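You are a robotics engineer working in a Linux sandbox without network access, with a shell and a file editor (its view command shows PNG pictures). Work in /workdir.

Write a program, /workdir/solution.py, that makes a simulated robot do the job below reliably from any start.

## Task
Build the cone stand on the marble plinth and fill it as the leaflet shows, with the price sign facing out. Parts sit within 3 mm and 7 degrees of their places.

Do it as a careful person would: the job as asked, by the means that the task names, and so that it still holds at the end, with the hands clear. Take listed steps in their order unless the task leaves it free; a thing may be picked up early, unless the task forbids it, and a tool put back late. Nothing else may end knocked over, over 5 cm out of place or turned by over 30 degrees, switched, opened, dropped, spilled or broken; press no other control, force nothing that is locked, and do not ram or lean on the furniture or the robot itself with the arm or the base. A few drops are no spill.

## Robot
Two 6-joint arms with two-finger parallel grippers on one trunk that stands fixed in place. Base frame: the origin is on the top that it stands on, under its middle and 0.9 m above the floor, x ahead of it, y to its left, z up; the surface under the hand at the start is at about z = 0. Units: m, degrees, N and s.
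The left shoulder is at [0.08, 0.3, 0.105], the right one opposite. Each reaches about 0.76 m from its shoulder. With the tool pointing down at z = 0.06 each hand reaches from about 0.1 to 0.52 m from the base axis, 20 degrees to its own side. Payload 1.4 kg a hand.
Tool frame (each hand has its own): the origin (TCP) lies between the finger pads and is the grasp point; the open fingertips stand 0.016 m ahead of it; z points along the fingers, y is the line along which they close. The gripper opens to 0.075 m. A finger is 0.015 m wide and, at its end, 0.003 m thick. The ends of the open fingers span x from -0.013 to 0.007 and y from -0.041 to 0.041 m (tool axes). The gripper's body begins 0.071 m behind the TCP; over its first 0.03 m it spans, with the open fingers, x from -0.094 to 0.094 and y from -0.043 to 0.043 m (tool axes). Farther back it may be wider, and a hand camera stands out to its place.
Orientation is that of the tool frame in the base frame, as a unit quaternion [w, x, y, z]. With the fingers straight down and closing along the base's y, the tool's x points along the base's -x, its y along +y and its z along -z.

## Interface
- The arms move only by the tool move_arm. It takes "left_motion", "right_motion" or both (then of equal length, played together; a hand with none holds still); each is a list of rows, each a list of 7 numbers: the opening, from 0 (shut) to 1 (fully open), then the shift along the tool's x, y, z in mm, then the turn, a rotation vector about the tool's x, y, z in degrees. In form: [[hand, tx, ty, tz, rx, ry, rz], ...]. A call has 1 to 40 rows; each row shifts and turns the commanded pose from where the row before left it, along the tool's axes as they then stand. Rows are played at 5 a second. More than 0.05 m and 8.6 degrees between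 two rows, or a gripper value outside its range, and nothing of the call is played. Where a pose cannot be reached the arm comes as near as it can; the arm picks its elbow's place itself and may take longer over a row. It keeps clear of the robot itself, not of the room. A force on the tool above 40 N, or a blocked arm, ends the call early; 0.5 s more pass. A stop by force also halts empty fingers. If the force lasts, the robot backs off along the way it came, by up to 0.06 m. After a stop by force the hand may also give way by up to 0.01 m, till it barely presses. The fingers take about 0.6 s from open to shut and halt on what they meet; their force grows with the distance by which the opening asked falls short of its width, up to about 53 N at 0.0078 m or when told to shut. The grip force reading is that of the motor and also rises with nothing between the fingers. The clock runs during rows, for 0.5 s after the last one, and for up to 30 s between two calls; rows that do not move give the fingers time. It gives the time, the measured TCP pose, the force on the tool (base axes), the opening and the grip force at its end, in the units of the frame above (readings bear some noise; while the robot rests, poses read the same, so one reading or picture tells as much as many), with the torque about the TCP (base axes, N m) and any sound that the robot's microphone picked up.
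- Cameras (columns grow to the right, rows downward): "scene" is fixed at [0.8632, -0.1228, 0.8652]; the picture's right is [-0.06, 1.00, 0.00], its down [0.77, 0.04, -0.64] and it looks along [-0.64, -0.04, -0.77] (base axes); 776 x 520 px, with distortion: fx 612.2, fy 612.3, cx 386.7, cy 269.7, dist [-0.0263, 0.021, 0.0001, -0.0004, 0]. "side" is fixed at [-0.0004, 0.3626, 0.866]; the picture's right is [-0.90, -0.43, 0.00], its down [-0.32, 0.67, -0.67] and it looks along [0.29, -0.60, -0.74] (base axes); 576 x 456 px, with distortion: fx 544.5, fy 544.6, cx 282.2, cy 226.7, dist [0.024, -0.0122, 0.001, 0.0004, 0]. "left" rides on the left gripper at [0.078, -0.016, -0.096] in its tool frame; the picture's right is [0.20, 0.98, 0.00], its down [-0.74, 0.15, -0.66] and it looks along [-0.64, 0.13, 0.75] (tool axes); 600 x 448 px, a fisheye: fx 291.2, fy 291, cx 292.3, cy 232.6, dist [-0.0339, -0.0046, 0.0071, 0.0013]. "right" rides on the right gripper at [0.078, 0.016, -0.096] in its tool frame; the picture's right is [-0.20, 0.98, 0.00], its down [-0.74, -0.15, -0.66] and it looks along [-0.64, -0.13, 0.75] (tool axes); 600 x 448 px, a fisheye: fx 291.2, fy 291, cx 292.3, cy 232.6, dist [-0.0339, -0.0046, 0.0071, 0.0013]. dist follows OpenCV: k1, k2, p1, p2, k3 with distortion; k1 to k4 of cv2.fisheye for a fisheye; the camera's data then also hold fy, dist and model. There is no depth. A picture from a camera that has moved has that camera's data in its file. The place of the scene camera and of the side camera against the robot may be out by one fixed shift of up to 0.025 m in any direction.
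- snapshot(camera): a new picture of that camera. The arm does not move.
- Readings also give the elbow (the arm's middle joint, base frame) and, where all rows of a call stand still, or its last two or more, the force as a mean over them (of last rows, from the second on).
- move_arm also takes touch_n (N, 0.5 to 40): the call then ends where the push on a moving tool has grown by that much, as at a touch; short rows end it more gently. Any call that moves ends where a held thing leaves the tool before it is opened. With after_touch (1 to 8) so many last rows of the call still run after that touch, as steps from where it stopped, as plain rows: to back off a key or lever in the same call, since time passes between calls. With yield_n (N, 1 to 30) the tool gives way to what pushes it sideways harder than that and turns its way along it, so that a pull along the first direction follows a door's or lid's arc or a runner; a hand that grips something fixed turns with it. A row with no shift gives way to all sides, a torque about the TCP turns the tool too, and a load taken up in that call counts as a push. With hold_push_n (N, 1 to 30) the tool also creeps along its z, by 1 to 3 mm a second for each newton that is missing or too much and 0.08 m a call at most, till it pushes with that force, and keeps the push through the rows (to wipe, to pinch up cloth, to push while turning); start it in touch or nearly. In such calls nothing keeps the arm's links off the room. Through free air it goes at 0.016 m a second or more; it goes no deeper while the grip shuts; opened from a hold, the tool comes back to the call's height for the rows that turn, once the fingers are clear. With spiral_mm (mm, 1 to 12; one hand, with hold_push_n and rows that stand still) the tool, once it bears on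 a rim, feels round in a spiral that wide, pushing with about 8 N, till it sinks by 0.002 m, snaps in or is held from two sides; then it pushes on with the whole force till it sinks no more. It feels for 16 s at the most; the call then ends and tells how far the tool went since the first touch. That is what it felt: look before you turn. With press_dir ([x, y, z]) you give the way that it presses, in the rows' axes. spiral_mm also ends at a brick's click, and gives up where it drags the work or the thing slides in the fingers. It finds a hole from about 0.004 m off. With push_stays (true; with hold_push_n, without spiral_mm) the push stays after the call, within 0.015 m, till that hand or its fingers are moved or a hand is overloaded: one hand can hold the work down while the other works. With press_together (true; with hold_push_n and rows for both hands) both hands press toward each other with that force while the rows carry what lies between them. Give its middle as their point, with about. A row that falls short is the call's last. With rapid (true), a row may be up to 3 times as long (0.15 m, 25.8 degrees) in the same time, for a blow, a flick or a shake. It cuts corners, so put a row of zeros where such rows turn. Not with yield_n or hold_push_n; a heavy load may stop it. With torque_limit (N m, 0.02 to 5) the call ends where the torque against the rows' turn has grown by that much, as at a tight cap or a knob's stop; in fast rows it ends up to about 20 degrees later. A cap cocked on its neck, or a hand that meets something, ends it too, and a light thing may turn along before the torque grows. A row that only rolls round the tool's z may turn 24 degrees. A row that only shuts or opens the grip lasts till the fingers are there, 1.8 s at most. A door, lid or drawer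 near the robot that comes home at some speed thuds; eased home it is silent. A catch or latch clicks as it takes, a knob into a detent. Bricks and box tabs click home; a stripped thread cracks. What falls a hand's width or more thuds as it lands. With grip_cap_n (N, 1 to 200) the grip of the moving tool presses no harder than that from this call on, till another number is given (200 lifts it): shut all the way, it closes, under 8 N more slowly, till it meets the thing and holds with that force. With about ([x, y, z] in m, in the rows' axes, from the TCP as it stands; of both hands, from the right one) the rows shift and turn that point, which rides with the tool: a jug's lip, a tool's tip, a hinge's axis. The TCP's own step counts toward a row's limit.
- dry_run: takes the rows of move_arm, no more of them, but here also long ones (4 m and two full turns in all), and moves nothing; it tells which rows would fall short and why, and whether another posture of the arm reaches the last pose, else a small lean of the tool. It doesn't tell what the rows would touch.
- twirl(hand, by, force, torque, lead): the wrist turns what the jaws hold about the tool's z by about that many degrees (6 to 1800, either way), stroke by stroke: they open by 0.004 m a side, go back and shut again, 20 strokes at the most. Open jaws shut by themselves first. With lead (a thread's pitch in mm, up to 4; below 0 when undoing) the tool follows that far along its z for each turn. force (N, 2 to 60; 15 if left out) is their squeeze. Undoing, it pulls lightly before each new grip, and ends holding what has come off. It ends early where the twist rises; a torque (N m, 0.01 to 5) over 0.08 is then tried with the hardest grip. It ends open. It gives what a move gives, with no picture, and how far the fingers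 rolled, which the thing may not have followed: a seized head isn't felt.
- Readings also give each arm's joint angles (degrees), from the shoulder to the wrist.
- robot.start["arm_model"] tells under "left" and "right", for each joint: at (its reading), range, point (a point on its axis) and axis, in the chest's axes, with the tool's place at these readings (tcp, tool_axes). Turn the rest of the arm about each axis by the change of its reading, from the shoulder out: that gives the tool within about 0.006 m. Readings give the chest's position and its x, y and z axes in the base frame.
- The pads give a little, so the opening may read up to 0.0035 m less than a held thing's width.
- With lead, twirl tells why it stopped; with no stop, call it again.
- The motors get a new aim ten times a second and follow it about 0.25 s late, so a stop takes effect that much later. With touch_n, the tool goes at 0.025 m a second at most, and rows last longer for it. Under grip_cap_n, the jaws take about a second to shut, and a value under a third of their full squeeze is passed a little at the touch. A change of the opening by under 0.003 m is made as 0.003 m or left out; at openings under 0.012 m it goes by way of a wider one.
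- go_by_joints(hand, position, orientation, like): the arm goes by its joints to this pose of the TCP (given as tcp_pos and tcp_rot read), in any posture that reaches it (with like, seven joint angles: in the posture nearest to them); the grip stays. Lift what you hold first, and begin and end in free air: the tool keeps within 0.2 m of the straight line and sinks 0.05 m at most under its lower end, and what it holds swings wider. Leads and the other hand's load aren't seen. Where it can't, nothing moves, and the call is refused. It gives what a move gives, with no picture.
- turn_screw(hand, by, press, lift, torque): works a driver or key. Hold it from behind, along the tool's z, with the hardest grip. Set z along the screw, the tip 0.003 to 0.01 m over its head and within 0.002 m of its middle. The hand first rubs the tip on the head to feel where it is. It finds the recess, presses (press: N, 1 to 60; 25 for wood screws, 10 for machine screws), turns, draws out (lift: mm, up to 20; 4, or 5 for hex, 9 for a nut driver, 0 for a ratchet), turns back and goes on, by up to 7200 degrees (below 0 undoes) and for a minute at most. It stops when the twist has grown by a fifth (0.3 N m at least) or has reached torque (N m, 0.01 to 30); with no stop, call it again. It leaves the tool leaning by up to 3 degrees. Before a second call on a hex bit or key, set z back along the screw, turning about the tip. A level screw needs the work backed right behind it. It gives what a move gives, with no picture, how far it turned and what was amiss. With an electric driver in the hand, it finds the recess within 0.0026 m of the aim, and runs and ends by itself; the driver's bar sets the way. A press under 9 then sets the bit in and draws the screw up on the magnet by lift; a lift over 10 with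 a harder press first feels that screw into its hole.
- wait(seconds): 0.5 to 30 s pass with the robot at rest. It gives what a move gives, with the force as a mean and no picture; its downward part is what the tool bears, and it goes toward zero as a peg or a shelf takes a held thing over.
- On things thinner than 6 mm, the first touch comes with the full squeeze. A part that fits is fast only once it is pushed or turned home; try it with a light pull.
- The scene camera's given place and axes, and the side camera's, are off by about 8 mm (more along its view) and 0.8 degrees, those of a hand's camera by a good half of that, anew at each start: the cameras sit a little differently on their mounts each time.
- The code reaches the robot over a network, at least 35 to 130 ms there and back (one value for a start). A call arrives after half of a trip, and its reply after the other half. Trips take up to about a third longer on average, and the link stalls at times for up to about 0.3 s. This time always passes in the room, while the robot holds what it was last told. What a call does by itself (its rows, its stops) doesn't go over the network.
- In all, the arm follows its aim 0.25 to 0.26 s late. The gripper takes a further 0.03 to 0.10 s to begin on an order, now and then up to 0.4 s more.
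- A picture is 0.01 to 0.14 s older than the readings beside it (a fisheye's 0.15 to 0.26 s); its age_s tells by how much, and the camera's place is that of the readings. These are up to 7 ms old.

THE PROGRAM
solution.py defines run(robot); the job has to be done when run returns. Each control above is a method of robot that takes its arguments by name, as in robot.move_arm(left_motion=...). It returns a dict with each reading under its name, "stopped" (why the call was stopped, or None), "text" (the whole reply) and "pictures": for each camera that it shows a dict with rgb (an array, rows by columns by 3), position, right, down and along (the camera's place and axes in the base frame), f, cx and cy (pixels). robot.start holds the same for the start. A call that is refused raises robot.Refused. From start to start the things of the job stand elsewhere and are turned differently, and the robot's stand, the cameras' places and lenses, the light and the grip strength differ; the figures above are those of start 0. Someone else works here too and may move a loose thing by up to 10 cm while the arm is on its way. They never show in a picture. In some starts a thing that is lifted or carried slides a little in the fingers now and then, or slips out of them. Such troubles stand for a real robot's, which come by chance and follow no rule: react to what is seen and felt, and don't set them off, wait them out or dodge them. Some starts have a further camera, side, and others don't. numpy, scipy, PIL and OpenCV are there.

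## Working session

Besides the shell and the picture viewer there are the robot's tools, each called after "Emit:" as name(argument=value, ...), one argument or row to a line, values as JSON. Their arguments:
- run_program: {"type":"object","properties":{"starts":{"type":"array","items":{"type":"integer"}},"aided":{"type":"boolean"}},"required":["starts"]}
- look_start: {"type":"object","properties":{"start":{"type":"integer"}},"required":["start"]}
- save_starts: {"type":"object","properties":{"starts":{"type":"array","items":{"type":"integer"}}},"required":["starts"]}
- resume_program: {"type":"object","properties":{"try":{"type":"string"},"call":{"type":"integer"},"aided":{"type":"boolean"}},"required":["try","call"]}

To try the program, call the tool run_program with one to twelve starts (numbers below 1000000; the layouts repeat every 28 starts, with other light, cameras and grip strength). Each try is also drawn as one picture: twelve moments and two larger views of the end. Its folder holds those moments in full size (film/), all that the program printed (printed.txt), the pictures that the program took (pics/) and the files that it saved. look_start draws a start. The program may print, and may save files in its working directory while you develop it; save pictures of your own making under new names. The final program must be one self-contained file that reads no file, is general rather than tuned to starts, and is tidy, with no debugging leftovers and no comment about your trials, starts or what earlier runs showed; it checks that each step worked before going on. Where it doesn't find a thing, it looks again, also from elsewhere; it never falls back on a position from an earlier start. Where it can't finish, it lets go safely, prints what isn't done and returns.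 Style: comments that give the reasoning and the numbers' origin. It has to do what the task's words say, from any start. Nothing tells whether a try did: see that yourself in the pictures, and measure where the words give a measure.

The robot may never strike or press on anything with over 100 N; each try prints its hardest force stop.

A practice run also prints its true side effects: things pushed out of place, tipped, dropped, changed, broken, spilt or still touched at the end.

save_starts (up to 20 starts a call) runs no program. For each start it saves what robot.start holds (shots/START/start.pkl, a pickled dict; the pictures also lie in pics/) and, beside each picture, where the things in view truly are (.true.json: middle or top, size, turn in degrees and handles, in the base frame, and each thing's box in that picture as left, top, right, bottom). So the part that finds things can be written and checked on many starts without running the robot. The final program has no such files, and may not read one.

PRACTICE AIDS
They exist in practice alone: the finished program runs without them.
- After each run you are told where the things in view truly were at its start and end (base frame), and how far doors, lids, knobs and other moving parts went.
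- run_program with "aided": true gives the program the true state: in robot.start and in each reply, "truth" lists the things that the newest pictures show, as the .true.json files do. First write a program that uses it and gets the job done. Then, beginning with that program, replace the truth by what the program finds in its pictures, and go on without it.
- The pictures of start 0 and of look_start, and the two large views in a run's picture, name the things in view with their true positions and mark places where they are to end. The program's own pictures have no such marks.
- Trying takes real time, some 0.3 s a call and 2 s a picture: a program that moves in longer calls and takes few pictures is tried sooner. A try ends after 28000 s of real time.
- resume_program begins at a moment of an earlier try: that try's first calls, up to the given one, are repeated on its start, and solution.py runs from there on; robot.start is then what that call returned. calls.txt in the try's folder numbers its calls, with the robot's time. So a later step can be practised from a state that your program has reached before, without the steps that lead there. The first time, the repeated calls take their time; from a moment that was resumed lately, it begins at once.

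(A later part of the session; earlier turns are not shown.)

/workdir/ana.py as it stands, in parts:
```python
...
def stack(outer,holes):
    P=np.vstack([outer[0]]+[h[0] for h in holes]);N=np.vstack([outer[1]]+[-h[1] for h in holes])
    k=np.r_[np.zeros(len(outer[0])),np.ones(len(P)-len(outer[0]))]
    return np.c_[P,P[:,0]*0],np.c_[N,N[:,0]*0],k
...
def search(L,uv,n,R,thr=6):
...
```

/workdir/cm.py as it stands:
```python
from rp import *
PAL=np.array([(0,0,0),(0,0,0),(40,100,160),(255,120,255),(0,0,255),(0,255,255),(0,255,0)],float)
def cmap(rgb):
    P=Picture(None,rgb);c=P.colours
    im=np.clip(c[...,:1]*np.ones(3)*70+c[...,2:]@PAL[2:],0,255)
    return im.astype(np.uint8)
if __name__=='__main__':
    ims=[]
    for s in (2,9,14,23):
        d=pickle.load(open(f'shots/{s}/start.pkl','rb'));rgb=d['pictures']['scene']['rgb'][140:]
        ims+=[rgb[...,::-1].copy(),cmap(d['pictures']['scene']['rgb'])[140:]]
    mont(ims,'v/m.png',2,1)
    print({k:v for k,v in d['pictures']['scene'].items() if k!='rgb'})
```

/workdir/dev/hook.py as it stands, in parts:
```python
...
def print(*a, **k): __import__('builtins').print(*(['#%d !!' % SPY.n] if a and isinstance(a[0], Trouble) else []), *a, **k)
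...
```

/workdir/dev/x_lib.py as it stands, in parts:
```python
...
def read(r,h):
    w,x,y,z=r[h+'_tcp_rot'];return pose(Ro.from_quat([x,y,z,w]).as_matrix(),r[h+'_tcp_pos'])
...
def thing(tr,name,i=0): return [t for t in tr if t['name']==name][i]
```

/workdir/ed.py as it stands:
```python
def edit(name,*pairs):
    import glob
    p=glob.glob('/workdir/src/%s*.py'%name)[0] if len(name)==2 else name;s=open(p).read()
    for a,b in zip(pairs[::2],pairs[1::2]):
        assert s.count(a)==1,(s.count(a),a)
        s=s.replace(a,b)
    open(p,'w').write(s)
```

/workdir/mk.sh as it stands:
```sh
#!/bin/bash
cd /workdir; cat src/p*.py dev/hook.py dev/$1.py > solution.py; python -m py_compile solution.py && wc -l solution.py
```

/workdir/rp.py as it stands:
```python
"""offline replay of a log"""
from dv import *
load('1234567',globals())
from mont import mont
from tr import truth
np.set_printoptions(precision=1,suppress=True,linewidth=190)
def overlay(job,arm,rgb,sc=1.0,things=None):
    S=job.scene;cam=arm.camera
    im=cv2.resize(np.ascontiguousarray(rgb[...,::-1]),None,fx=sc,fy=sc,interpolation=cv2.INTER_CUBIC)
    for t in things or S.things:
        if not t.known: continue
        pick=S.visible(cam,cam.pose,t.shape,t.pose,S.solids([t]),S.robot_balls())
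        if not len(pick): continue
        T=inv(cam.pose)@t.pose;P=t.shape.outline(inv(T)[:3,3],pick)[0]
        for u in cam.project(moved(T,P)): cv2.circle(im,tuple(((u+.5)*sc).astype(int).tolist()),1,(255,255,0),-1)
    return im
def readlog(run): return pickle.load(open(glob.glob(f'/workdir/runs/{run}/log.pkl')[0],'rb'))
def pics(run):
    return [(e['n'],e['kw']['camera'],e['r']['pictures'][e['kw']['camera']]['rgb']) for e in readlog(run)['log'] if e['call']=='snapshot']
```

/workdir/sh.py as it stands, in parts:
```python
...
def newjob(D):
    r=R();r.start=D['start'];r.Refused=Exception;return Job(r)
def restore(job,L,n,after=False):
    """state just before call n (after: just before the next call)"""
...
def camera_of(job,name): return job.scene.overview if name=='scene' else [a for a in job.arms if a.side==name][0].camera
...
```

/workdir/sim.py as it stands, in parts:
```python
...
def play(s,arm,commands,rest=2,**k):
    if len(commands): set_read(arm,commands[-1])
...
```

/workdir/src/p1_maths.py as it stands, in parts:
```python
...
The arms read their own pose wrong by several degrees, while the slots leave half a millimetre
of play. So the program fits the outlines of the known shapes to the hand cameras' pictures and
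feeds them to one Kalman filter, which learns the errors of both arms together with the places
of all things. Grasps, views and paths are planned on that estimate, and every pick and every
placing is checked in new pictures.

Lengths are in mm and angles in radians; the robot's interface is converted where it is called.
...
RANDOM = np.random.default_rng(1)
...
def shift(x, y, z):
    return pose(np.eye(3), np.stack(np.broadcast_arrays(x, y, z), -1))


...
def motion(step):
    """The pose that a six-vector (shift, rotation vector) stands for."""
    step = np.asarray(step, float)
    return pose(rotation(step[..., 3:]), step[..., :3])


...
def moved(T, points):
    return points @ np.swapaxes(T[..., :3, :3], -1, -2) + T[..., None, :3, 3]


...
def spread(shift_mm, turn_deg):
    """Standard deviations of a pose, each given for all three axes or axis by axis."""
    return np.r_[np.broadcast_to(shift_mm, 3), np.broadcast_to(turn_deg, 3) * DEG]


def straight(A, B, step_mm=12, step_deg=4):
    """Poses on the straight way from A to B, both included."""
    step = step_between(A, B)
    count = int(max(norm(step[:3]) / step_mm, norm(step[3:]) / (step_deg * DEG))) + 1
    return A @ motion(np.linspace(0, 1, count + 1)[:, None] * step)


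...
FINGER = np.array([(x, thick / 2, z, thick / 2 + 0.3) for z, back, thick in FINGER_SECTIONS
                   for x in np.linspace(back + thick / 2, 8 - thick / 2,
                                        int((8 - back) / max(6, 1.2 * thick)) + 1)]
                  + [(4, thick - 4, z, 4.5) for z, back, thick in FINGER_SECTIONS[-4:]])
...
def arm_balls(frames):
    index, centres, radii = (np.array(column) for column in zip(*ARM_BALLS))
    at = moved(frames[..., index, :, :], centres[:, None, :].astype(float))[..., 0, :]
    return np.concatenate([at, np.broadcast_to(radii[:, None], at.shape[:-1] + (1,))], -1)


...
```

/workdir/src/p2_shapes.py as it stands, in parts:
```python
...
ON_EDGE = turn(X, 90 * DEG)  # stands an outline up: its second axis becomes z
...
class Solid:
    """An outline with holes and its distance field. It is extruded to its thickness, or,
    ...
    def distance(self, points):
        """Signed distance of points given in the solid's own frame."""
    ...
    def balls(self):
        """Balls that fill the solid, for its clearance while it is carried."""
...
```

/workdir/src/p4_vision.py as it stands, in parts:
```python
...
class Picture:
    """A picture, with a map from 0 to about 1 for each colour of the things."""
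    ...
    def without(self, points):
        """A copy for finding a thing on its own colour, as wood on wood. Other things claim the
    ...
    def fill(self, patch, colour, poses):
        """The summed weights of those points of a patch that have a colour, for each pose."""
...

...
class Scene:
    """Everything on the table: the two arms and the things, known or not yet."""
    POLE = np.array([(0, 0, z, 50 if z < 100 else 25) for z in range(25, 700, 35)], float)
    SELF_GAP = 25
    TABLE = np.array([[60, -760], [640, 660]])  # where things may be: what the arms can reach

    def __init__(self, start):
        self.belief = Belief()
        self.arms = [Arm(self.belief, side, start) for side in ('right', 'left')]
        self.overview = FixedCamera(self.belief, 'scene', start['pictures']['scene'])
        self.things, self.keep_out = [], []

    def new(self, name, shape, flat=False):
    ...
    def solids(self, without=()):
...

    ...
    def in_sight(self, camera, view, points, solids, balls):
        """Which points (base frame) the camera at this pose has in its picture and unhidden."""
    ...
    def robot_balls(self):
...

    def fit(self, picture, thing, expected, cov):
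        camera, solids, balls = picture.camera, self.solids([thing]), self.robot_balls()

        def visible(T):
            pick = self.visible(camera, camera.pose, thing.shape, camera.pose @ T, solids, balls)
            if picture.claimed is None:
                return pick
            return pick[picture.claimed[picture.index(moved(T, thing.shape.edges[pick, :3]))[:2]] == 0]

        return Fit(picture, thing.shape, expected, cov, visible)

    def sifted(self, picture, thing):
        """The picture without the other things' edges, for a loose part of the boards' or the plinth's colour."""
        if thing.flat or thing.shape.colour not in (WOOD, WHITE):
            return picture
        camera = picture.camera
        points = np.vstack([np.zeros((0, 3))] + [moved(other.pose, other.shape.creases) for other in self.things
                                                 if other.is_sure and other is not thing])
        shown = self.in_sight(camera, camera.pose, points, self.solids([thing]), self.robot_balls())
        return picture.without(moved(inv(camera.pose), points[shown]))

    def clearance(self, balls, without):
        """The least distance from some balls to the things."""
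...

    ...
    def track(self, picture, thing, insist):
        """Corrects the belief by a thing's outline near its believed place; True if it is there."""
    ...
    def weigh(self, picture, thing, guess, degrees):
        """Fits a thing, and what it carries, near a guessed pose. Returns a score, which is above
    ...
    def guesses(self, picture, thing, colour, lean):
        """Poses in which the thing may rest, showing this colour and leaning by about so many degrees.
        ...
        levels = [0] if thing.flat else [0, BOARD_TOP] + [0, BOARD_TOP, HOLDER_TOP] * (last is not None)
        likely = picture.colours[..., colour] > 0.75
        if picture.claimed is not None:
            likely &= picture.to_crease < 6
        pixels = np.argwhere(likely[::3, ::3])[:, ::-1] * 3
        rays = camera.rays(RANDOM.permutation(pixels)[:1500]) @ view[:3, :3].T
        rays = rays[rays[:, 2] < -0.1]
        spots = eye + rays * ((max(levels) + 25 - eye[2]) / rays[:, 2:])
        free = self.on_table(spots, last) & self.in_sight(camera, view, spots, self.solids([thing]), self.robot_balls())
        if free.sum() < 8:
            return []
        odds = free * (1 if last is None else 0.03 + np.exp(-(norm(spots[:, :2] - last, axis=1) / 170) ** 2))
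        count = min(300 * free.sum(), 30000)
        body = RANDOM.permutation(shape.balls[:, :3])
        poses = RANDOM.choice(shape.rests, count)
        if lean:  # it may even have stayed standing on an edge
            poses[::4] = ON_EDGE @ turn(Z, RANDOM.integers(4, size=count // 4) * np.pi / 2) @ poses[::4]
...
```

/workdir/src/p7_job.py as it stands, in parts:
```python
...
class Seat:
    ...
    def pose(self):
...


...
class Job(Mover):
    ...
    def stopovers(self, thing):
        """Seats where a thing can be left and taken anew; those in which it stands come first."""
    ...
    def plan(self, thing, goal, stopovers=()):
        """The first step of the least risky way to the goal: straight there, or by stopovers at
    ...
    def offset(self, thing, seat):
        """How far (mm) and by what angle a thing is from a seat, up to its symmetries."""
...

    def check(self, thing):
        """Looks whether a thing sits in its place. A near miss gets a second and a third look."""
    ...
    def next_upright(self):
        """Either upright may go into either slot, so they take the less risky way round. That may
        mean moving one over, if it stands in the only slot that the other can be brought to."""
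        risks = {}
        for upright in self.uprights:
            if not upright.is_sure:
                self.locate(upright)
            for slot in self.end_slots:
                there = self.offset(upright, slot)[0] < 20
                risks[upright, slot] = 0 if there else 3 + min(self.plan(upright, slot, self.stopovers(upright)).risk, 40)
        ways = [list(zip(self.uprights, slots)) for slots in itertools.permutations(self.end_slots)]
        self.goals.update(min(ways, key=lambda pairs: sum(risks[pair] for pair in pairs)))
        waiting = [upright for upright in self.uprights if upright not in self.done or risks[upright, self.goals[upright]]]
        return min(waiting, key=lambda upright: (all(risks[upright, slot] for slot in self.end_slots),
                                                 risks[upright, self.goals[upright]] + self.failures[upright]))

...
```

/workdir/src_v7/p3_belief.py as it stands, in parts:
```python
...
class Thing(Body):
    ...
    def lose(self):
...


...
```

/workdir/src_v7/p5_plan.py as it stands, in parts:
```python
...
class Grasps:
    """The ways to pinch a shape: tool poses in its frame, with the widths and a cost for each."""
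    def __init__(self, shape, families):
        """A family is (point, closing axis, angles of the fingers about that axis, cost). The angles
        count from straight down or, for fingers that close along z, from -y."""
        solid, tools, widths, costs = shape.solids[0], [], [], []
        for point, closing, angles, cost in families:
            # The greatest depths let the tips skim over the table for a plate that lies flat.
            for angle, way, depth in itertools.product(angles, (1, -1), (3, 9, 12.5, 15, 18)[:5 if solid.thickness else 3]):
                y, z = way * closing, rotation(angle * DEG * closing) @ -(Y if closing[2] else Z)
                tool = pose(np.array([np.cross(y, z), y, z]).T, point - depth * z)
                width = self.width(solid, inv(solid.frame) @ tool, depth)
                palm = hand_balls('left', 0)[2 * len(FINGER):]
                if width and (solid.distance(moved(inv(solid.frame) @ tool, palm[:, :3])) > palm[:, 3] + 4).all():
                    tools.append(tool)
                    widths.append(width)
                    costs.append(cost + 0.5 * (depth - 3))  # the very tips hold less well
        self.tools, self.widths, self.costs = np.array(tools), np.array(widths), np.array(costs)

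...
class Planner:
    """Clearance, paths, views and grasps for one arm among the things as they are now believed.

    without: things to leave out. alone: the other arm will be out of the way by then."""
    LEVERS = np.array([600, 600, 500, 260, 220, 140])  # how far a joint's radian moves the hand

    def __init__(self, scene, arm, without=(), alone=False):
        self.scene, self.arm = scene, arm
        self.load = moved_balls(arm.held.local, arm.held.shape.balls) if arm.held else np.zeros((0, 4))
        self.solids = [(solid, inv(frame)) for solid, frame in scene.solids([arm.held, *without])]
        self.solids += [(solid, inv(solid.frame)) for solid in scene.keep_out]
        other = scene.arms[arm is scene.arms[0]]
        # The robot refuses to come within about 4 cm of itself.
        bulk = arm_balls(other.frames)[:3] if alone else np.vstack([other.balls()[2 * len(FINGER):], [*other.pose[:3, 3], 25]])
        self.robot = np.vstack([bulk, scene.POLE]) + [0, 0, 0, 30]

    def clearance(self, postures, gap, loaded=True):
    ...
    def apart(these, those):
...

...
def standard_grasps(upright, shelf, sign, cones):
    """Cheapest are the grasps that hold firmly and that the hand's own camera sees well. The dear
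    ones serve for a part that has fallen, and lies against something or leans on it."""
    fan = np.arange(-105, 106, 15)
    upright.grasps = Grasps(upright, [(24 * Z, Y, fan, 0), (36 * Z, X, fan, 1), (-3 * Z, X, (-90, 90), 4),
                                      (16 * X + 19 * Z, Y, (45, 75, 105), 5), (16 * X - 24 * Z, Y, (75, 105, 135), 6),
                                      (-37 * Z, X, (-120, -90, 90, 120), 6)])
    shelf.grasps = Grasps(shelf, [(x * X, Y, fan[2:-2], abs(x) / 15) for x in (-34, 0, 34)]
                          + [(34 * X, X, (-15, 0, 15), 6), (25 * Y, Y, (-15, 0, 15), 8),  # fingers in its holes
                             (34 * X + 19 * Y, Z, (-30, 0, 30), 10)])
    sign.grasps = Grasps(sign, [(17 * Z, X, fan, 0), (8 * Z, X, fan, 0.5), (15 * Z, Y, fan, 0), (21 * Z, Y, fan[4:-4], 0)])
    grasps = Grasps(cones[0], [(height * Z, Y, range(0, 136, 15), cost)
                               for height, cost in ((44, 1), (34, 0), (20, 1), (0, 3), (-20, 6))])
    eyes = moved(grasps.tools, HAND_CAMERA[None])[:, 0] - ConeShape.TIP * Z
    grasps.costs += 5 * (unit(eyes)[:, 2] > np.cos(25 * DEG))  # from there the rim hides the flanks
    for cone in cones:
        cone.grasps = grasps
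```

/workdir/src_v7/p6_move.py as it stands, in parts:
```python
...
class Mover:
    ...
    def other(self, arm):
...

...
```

View /workdir/v/m.png

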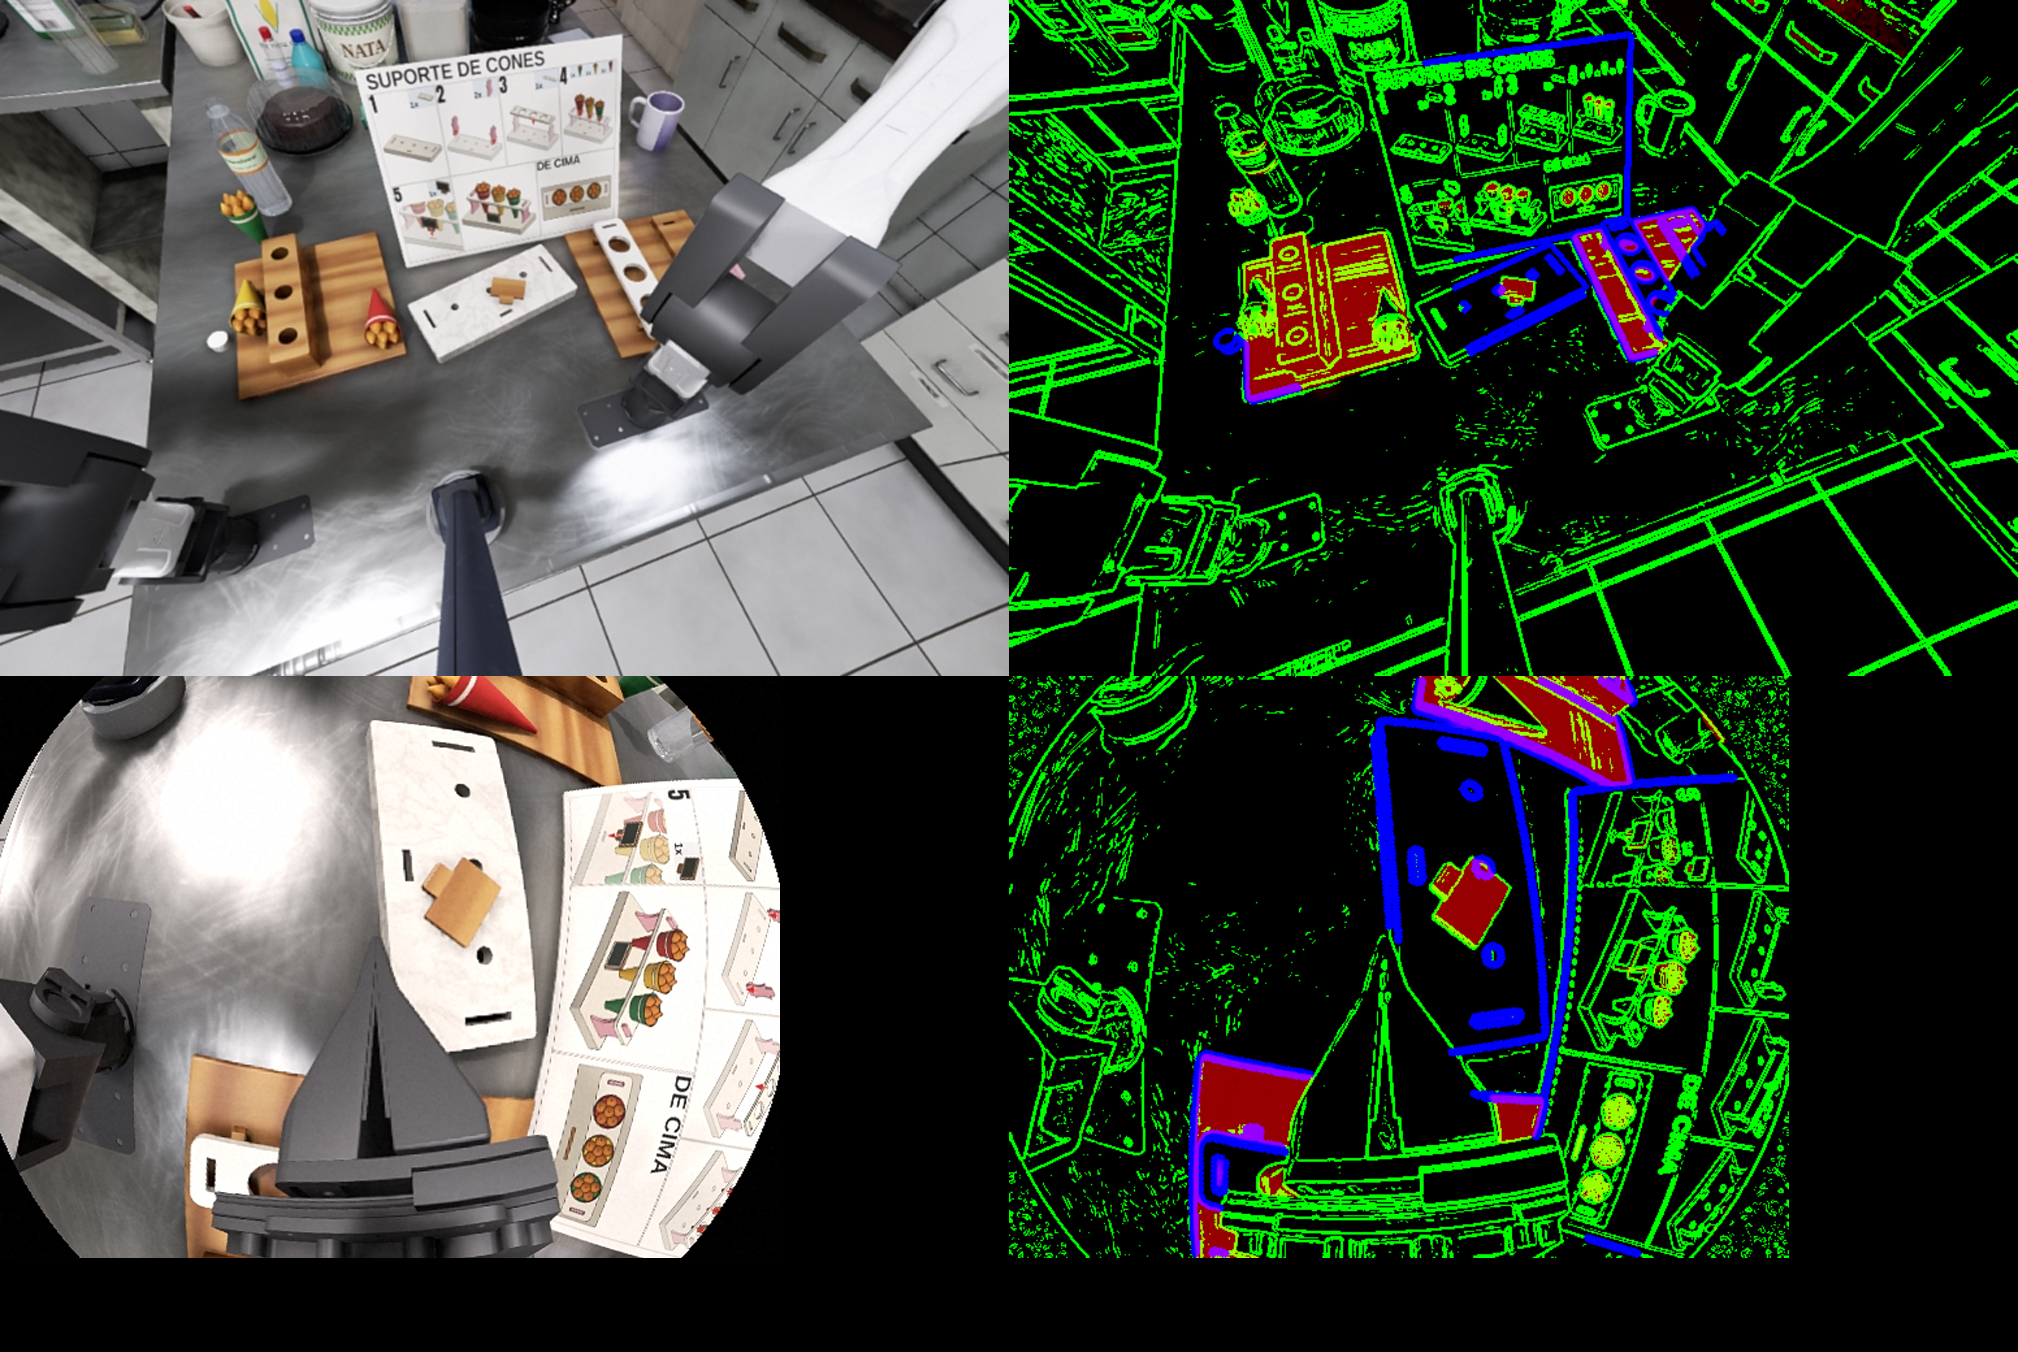

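```bash
cd /workdir && grep -n "scene.clearance\|self.clearance(.*\[thing" src/*.py; cat > e5.py <<'E'
from ed import edit
edit('p4',
'''        """The least distance from some balls to the things."""
        return min((solid.distance(moved(inv(frame), balls[:, :3])) - balls[:, 3]).min()
                   for solid, frame in self.solids(without))
''','''        """The distance from each of some balls to the nearest thing."""
        distances = [solid.distance(moved(inv(frame), balls[:, :3])) for solid, frame in self.solids(without)]
        return np.min(distances, 0, initial=np.inf) - balls[:, 3]
''',
'''        patch = RANDOM.permutation(shape.patches[colour])[:24]
''','''        if last is not None and not thing.flat:  # it lies on the boards or the plinth, not in them
            loose = [other for other in self.things if not (other.flat and other.is_sure)]
            poses = poses[self.clearance(poses[:, :, 3], loose) > 0]
        patch = RANDOM.permutation(shape.patches[colour])[:24]
''',
'''        self.convincing = (found & telling).sum() >= max(0.55 * telling.sum(), 9)
''','''        share, count = (0.55, 9) if self.picture.claimed is None else (0.7, 40)  # creases often match by chance
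        self.convincing = (found & telling).sum() >= max(share * telling.sum(), count)
''')
edit('p7',
'''[thing]) > 5), 90)''','''[thing]).min() > 5), 90)''',
'''        if not thing.held and self.check(thing):
''','''        if not thing.carrier and thing not in self.cones:  # shadows can pass for a fallen plate
            thing.confirmed = False
        if not thing.held and self.check(thing):
''')
E
python e5.py; export OMP_NUM_THREADS=1 OPENBLAS_NUM_THREADS=1; (python t29.py 016_start1025 price 100 107 127 198 | cut -c1-200 ) & (python t29.py 016_start1001 price 148 153 155 157 159 161 163 205 | cut -c1-200); wait
```

```text
src/p7_job.py:114:                     if self.scene.clearance(thing.balls + [0, 0, height, 0], [thing]) > 5), 90)
[491.5 148.8]
[ 280.9 -148.9]
107 det [ 320.  -166.9   23.7] [-0.0, 0.02, 1.0] ['71/73', '50/53', '42/42', '55/57'] 0.2+3.4s
107 det [ 319.4 -167.2   24.9] [-0.0, 0.03, 1.0] ['83/87', '59/60'] 0.2+3.3s
107 det False False [] 0.2+3.1s
107 det [ 319.4 -167.2   24.9] [-0.0, 0.03, 1.0] ['83/85', '49/54', '50/50'] 0.2+3.2s
107 det [ 319.4 -167.2   24.9] [-0.0, 0.03, 1.0] ['83/85'] 0.2+3.2s
127 det False False [] 0.1+2.8s
127 det False False [] 0.1+2.5s
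127 det [514.7 238.5  39.2] [-0.15, 0.4, 0.9] ['52/59'] 0.1+3.0s
127 det False False [] 0.1+3.2s
127 det False False [] 0.1+3.3s
198 det False False [] 0.1+5.2s
198 det False False [] 0.1+4.9s
198 det False False [] 0.1+4.8s
198 det False False [] 0.1+4.9s
198 det False False [] 0.1+5.1sTraceback (most recent call last):
  File "/workdir/t29.py", line 6, in <module>
    e=L[n-1];c=e['kw']['camera'];cam=camera_of(job,c);rgb=e['r']['pictures'][c]['rgb'];P=Picture(cam,rgb);out=[]
               ~~~~~~~^^^^^^^^^^
KeyError: 'camera'
```

```bash
cd /workdir && export OMP_NUM_THREADS=1 OPENBLAS_NUM_THREADS=1; cat > t42.py <<'E'
"""why a detection misses: run thing last_x last_y n"""
from sh import *
run,name=sys.argv[1:3];D=readlog(run);L=D['log'];job=newjob(D);S=job.scene;t=[t for t in S.things if t.name.startswith(name)][0]
LAST=np.array(sys.argv[3:5],float);n=int(sys.argv[5]);e=L[n-1];c=e['kw']['camera'];cam=camera_of(job,c);P=Picture(cam,e['r']['pictures'][c]['rgb'])
for k in range(8):
    restore(job,L,n,False)
    if t.known: t.lose()
    t.last_spot=LAST;t.misses,t.confirmed=0,False
    for o in S.things[:4]: S.track(P,o,False)
    Q=S.sifted(P,t);out=[]
    for T in S.guesses(Q,t,t.shape.colour,0):
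        for U in (T,T@t.shape.twin):
            f=S.fit(Q,t,inv(cam.pose)@U,np.diag(spread(4*(t.shape.size/160+.5),4)**2));s,_=S.weigh(Q,t,U,4)
            out.append('%s %d° %d/%d s%d'%(U[:3,3].round(),np.degrees(np.arctan2(U[1,2],U[0,2])),f.matched,f.expected,s))
    print(*out[:4],sep=' | ')
E
python t42.py 016_start1025 price 281 -149 107
```

```text
[ 319. -167.   27.] -30° 69/71 s74 | [ 331. -174.   27.] 149° 50/73 s0 | [495. 136.  13.] 103° 22/29 s0 | [491. 149.  13.] -76° 28/30 s0
[ 319. -164.   27.] -19° 82/84 s43 | [ 331. -169.   27.] 160° 39/60 s0 | [482. 149.  13.] 178° 22/24 s0 | [469. 149.  13.] -1° 20/24 s0
[461. 120.  27.] 120° 38/68 s0 | [454. 131.  27.] -59° 34/59 s0 | [493. 150.  13.] -77° 29/31 s0 | [496. 137.  13.] 102° 22/28 s0
[ 318. -169.   27.] -21° 42/42 s78 | [ 331. -174.   27.] 158° 56/83 s0 | [483.  97.  13.] 7° 52/76 s0 | [496.  99.  13.] -172° 43/87 s0
[ 318. -165.   27.] -23° 77/80 s45 | [ 330. -171.   27.] 156° 27/43 s0 | [481. 150.  13.] -69° 26/28 s0 | [486. 138.  13.] 110° 0/8 s0
[ 317. -167.   27.] -36° 70/72 s82 | [ 328. -175.   27.] 143° 55/86 s0 | [470. 110.  27.] 102° 38/68 s0 | [467. 124.  27.] -77° 45/69 s0
[475. 136.  13.] 115° 26/45 s0 | [469. 149.  13.] -64° 26/29 s0 | [ 317. -170.   27.] -16° 59/62 s59 | [ 330. -174.   27.] 163° 55/85 s0
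[ 319. -168.   27.] -14° 42/42 s80 | [ 332. -171.   27.] 165° 39/58 s0 | [479. 137.  13.] 111° 14/35 s0 | [474. 150.  13.] -68° 26/31 s0
```

```bash
cd /workdir && awk 'length>120 {print FILENAME": "FNR": "length": "$0}' src/p*.py; python -m pyflakes --version 2>/dev/null; cat src/p*.py > /tmp/f.py; python - <<'E'
import ast,re,collections
s=open('/tmp/f.py').read();t=ast.parse(s)
names=collections.Counter(re.findall(r'[A-Za-z_]\w*',s))
print([n for n,c in names.items() if c==1 and re.search(r'(def |class |^|self\.)'+n+r'\b *(\(|=|,|:)',s,re.M) and not n.islower()]) 
print([n.name for n in ast.walk(t) if isinstance(n,ast.FunctionDef) and names[n.name]==1])
E
```

```text
src/p4_vision.py: 93: 128:         drop = np.maximum(profile[:, :-6] - profile[:, 6:], np.minimum(sharpness * 2.2, 0.6 * self.CLEAR_DROP + sharpness / 10))
src/p4_vision.py: 363: 123:         patch = patch[self.in_sight(camera, camera.pose, moved(T, patch[:, :3]), self.solids([thing]), self.robot_balls())]
src/p4_vision.py: 408: 121:             poses = np.repeat(poses, 25, 0) @ motion(RANDOM.normal(0, spread(2, 500 / shape.size), (25 * len(poses), 6)))
src/p5_plan.py: 16: 124:             for angle, way, depth in itertools.product(angles, (1, -1), (3, 9, 12.5, 15, 18)[:5 if solid.thickness else 3]):
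src/p5_plan.py: 70: 127:         bulk = arm_balls(other.frames)[:3] if alone else np.vstack([other.balls()[2 * len(FINGER):], [*other.pose[:3, 3], 25]])
src/p5_plan.py: 84: 121:         least = np.minimum((balls[..., 2] - balls[..., 3]).min(1), self.apart(bulky, links[:, :7]) - self.scene.SELF_GAP)
src/p5_plan.py: 211: 123:         ways = np.stack([tools, (tools + starts) / 2, starts, shift(0, 0, rise / 2) @ tools, shift(0, 0, rise) @ tools], 1)
src/p5_plan.py: 247: 123:     sign.grasps = Grasps(sign, [(17 * Z, X, fan, 0), (8 * Z, X, fan, 0.5), (15 * Z, Y, fan, 0), (21 * Z, Y, fan[4:-4], 0)])
src/p6_move.py: 31: 121:         commands[1:] = [T for a, b in zip(commands, commands[1:]) for T in straight(a, b, 45, 8.4)[1:]]  # a row's limits
src/p6_move.py: 140: 121:         postures = list(itertools.islice(candidates, 90 if self.other(arm).held else 32))  # a watcher has few good views
src/p7_job.py: 79: 124:         self.scene.keep_out = [Solid([[(150, 0), (900, 0), (900, 280), (575, 280), (490, 140), (150, 140)]], 2000, ON_EDGE)]
src/p7_job.py: 360: 122:                 risks[upright, slot] = 0 if there else 3 + min(self.plan(upright, slot, self.stopovers(upright)).risk, 40)
src/p7_job.py: 363: 123:         waiting = [upright for upright in self.uprights if upright not in self.done or risks[upright, self.goals[upright]]]
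[]
[]
```

```bash
cd /workdir && cat > e6.py <<'E'
from ed import edit
edit('p1',
'''of play. So the program fits the outlines of the known shapes to the hand cameras' pictures and
feeds them to one Kalman filter, which learns the errors of both arms together with the places
of all things. Grasps, views and paths are planned on that estimate, and every pick and every
placing is checked in new pictures.
''','''of play. So the program fits the outlines of the known shapes to the pictures of the hand cameras
and the scene camera, and feeds them to one Kalman filter, which learns the errors of both arms
together with the places of all things. Grasps, views and paths are planned on that estimate,
and every pick and every placing is checked in new pictures.
''')
edit('p4',
'''        drop = np.maximum(profile[:, :-6] - profile[:, 6:], np.minimum(sharpness * 2.2, 0.6 * self.CLEAR_DROP + sharpness / 10))
''','''        faint = np.minimum(2.2 * sharpness, 0.6 * self.CLEAR_DROP + sharpness / 10)  # yields to a clear drop
        drop = np.maximum(profile[:, :-6] - profile[:, 6:], faint)
''',
'''        patch = patch[self.in_sight(camera, camera.pose, moved(T, patch[:, :3]), self.solids([thing]), self.robot_balls())]
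        return picture.fill(patch, colour, fit.pose) > 0.5 * (patch[:, 3] > 0).sum()
''','''        patch = patch[self.shown(camera, moved(T, patch[:, :3]), thing)]
        return picture.fill(patch, colour, fit.pose) > 0.5 * (patch[:, 3] > 0).sum()
''',
'''        shown = self.in_sight(camera, camera.pose, points, self.solids([thing]), self.robot_balls())
        return picture.without(moved(inv(camera.pose), points[shown]))
''','''        return picture.without(moved(inv(camera.pose), points[self.shown(camera, points, thing)]))
''',
'''self.in_sight(camera, view, spots, self.solids([thing]), self.robot_balls())''','''self.shown(camera, spots, thing)''',
'''    def fit(self, picture, thing, expected, cov):''','''    def shown(self, camera, points, but):
        """Which points the camera now sees, were it not for one thing."""
        return self.in_sight(camera, camera.pose, points, self.solids([but]), self.robot_balls())

    def fit(self, picture, thing, expected, cov):''',
'''            poses = np.repeat(poses, 25, 0) @ motion(RANDOM.normal(0, spread(2, 500 / shape.size), (25 * len(poses), 6)))
''','''            steps = RANDOM.normal(0, spread(2, 500 / shape.size), (25 * len(poses), 6))
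            poses = np.repeat(poses, 25, 0) @ motion(steps)
''')
edit('p5',
'''        for point, closing, angles, cost in families:
            # The greatest depths let the tips skim over the table for a plate that lies flat.
            for angle, way, depth in itertools.product(angles, (1, -1), (3, 9, 12.5, 15, 18)[:5 if solid.thickness else 3]):
''','''        # The greatest depths let the tips skim over the table for a plate that lies flat.
        depths = (3, 9, 12.5, 15, 18) if solid.thickness else (3, 9, 12.5)
        for point, closing, angles, cost in families:
            for angle, way, depth in itertools.product(angles, (1, -1), depths):
''',
'''        # The robot refuses to come within about 4 cm of itself.
        bulk = arm_balls(other.frames)[:3] if alone else np.vstack([other.balls()[2 * len(FINGER):], [*other.pose[:3, 3], 25]])
        self.robot = np.vstack([bulk, scene.POLE]) + [0, 0, 0, 30]
''','''        bulk = [arm_balls(other.frames)[:3]] if alone else [other.balls()[2 * len(FINGER):], [*other.pose[:3, 3], 25]]
        self.robot = np.vstack([*bulk, scene.POLE]) + [0, 0, 0, 30]  # it refuses to come within about 4 cm of itself
''',
'''        least = np.minimum((balls[..., 2] - balls[..., 3]).min(1), self.apart(bulky, links[:, :7]) - self.scene.SELF_GAP)
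        least = np.minimum(least, self.apart(np.concatenate([bulky, links[:, 9:]], 1), self.robot[None]))
''','''        least = np.min([(balls[..., 2] - balls[..., 3]).min(1), self.apart(bulky, links[:, :7]) - self.SELF_GAP,
                        self.apart(np.concatenate([bulky, links[:, 9:]], 1), self.robot[None])], 0)
''',
'''moves the hand
''','''moves the hand
    SELF_GAP = 25  # what the robot keeps between a hand and its own upper arm
''',
'''        ways = np.stack([tools, (tools + starts) / 2, starts, shift(0, 0, rise / 2) @ tools, shift(0, 0, rise) @ tools], 1)
''','''        risen = shift(0, 0, rise) @ tools
        ways = np.stack([tools, (tools + starts) / 2, starts, (tools + risen) / 2, risen], 1)
''',
'''    sign.grasps = Grasps(sign, [(17 * Z, X, fan, 0), (8 * Z, X, fan, 0.5), (15 * Z, Y, fan, 0), (21 * Z, Y, fan[4:-4], 0)])
''','''    sign.grasps = Grasps(sign, [(17 * Z, X, fan, 0), (8 * Z, X, fan, 0.5), (15 * Z, Y, fan, 0),
                                (21 * Z, Y, fan[4:-4], 0)])
''',
'''        cone.grasps = grasps

''','''        cone.grasps = grasps
''')
edit('p4','''    SELF_GAP = 25
''','')
edit('p6',
'''        commands[1:] = [T for a, b in zip(commands, commands[1:]) for T in straight(a, b, 45, 8.4)[1:]]  # a row's limits
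''','''        # A row may span 50 mm and 8.6 degrees at most, and a call 40 rows.
        commands[1:] = [T for a, b in zip(commands, commands[1:]) for T in straight(a, b, 45, 8.4)[1:]]
''',
'''        postures = list(itertools.islice(candidates, 90 if self.other(arm).held else 32))  # a watcher has few good views
''','''        count = 90 if self.other(arm).held else 32  # a watcher has few good views
        postures = list(itertools.islice(candidates, count))
''')
edit('p7',
'''        self.scene.keep_out = [Solid([[(150, 0), (900, 0), (900, 280), (575, 280), (490, 140), (150, 140)]], 2000, ON_EDGE)]
''','''        side_view = [(150, 0), (900, 0), (900, 280), (575, 280), (490, 140), (150, 140)]
        self.scene.keep_out = [Solid([side_view], 2000, ON_EDGE)]
''',
'''                there = self.offset(upright, slot)[0] < 20
                risks[upright, slot] = 0 if there else 3 + min(self.plan(upright, slot, self.stopovers(upright)).risk, 40)
''','''                risks[upright, slot] = 0
                if self.offset(upright, slot)[0] > 20:
                    risks[upright, slot] = 3 + min(self.plan(upright, slot, self.stopovers(upright)).risk, 40)
''',
'''        waiting = [upright for upright in self.uprights if upright not in self.done or risks[upright, self.goals[upright]]]
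''','''        waiting = [part for part in self.uprights if part not in self.done or risks[part, self.goals[part]]]
''')
E
python e6.py; awk 'length>120 {print FILENAME": "FNR": "length}' src/p*.py; grep -n SELF_GAP src/* dev/* sim.py; export OMP_NUM_THREADS=1 OPENBLAS_NUM_THREADS=1; (timeout 300 python sim.py k 15 23 2>&1 | tail -5 | cut -c1-250) & (python t29.py 016_start1025 price 100 107 | cut -c1-200; python t29.py 016_start1010 price 125 138 | cut -c1-200); wait
```

```text
src/p5_plan.py:63:    SELF_GAP = 25  # what the robot keeps between a hand and its own upper arm
src/p5_plan.py:85:        least = np.min([(balls[..., 2] - balls[..., 3]).min(1), self.apart(bulky, links[:, :7]) - self.SELF_GAP,
                      ~~~~^^^^^^^^^^
  File "/workdir/sim.py", line 32, in free
    return S.clearance(B,[t]+([job.cone_board] if 0 else []))>gap and norm(B[:,:2],axis=1).min()>55
           ^^^^^^^^^^^^^^^^^^^^^^^^^^^^^^^^^^^^^^^^^^^^^^^^^^^^^^^^^^^^^^^^^^^^^^^^^^^^^^^^^^^^^^^^
ValueError: The truth value of an array with more than one element is ambiguous. Use a.any() or a.all()
[ 280.9 -148.9]
107 det [ 320.  -166.9   23.7] [-0.0, 0.02, 1.0] ['71/73', '50/53', '42/42', '55/57'] 0.3+3.0s
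107 det [ 319.4 -167.2   24.9] [-0.0, 0.03, 1.0] ['83/87', '59/60'] 0.2+3.6s
107 det False False [] 0.2+3.3s
107 det [ 319.4 -167.2   24.9] [-0.0, 0.03, 1.0] ['83/85', '49/54', '50/50'] 0.2+3.2s
107 det [ 319.4 -167.2   24.9] [-0.0, 0.03, 1.0] ['83/85'] 0.2+3.2s
[ 372.3 -310.1]
138 det [279.7 -44.   -3.7] [0.36, -0.06, -0.93] ['48/58', '91/100', '77/97'] 0.2+3.3s
138 det [274.5 -46.1  15.2] [-0.03, 0.44, -0.9] ['82/106', '89/95'] 0.2+4.0s
138 det [279.4 -44.6  -2.3] [0.36, -0.1, -0.93] ['70/83', '102/111', '82/103'] 0.2+4.0s
138 det [273.8 -46.3  18.2] [-0.01, 0.46, -0.89] ['82/83', '92/110', '106/111', '77/104', '96/126'] 0.2+3.7s
138 det [279.3 -43.9  -3. ] [0.3, 0.02, -0.95] ['73/83', '77/84', '106/121', '84/105'] 0.2+3.7s
```

```bash
cd /workdir && sed -i 's/if 0 else \[\]))>gap/if 0 else [])).min()>gap/' sim.py && grep -n "S.clearance\|scene.clearance" sim.py; export OMP_NUM_THREADS=1 OPENBLAS_NUM_THREADS=1; (timeout 300 python sim.py k 15 2>&1 | tail -3 | cut -c1-350) & (timeout 300 python sim.py k 23 2>&1 | tail -3 | cut -c1-350); wait; ./mk.sh m3; cp -r src src_v8
```

```text
32:    return S.clearance(B,[t]+([job.cone_board] if 0 else [])).min()>gap and norm(B[:,:2],axis=1).min()>55
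 15 15 ok    3.9 [ 170. -130.]  fiR0 seR2 shR0 yeL4 reR0 grL2 prR4>pa prR1 17s
 23 23 ok    5.0 [219.  35.]  fiR0 seL1 shR0 yeL5 reL3>bare reL0 grL2 prR0 30s
2245 solution.py
```

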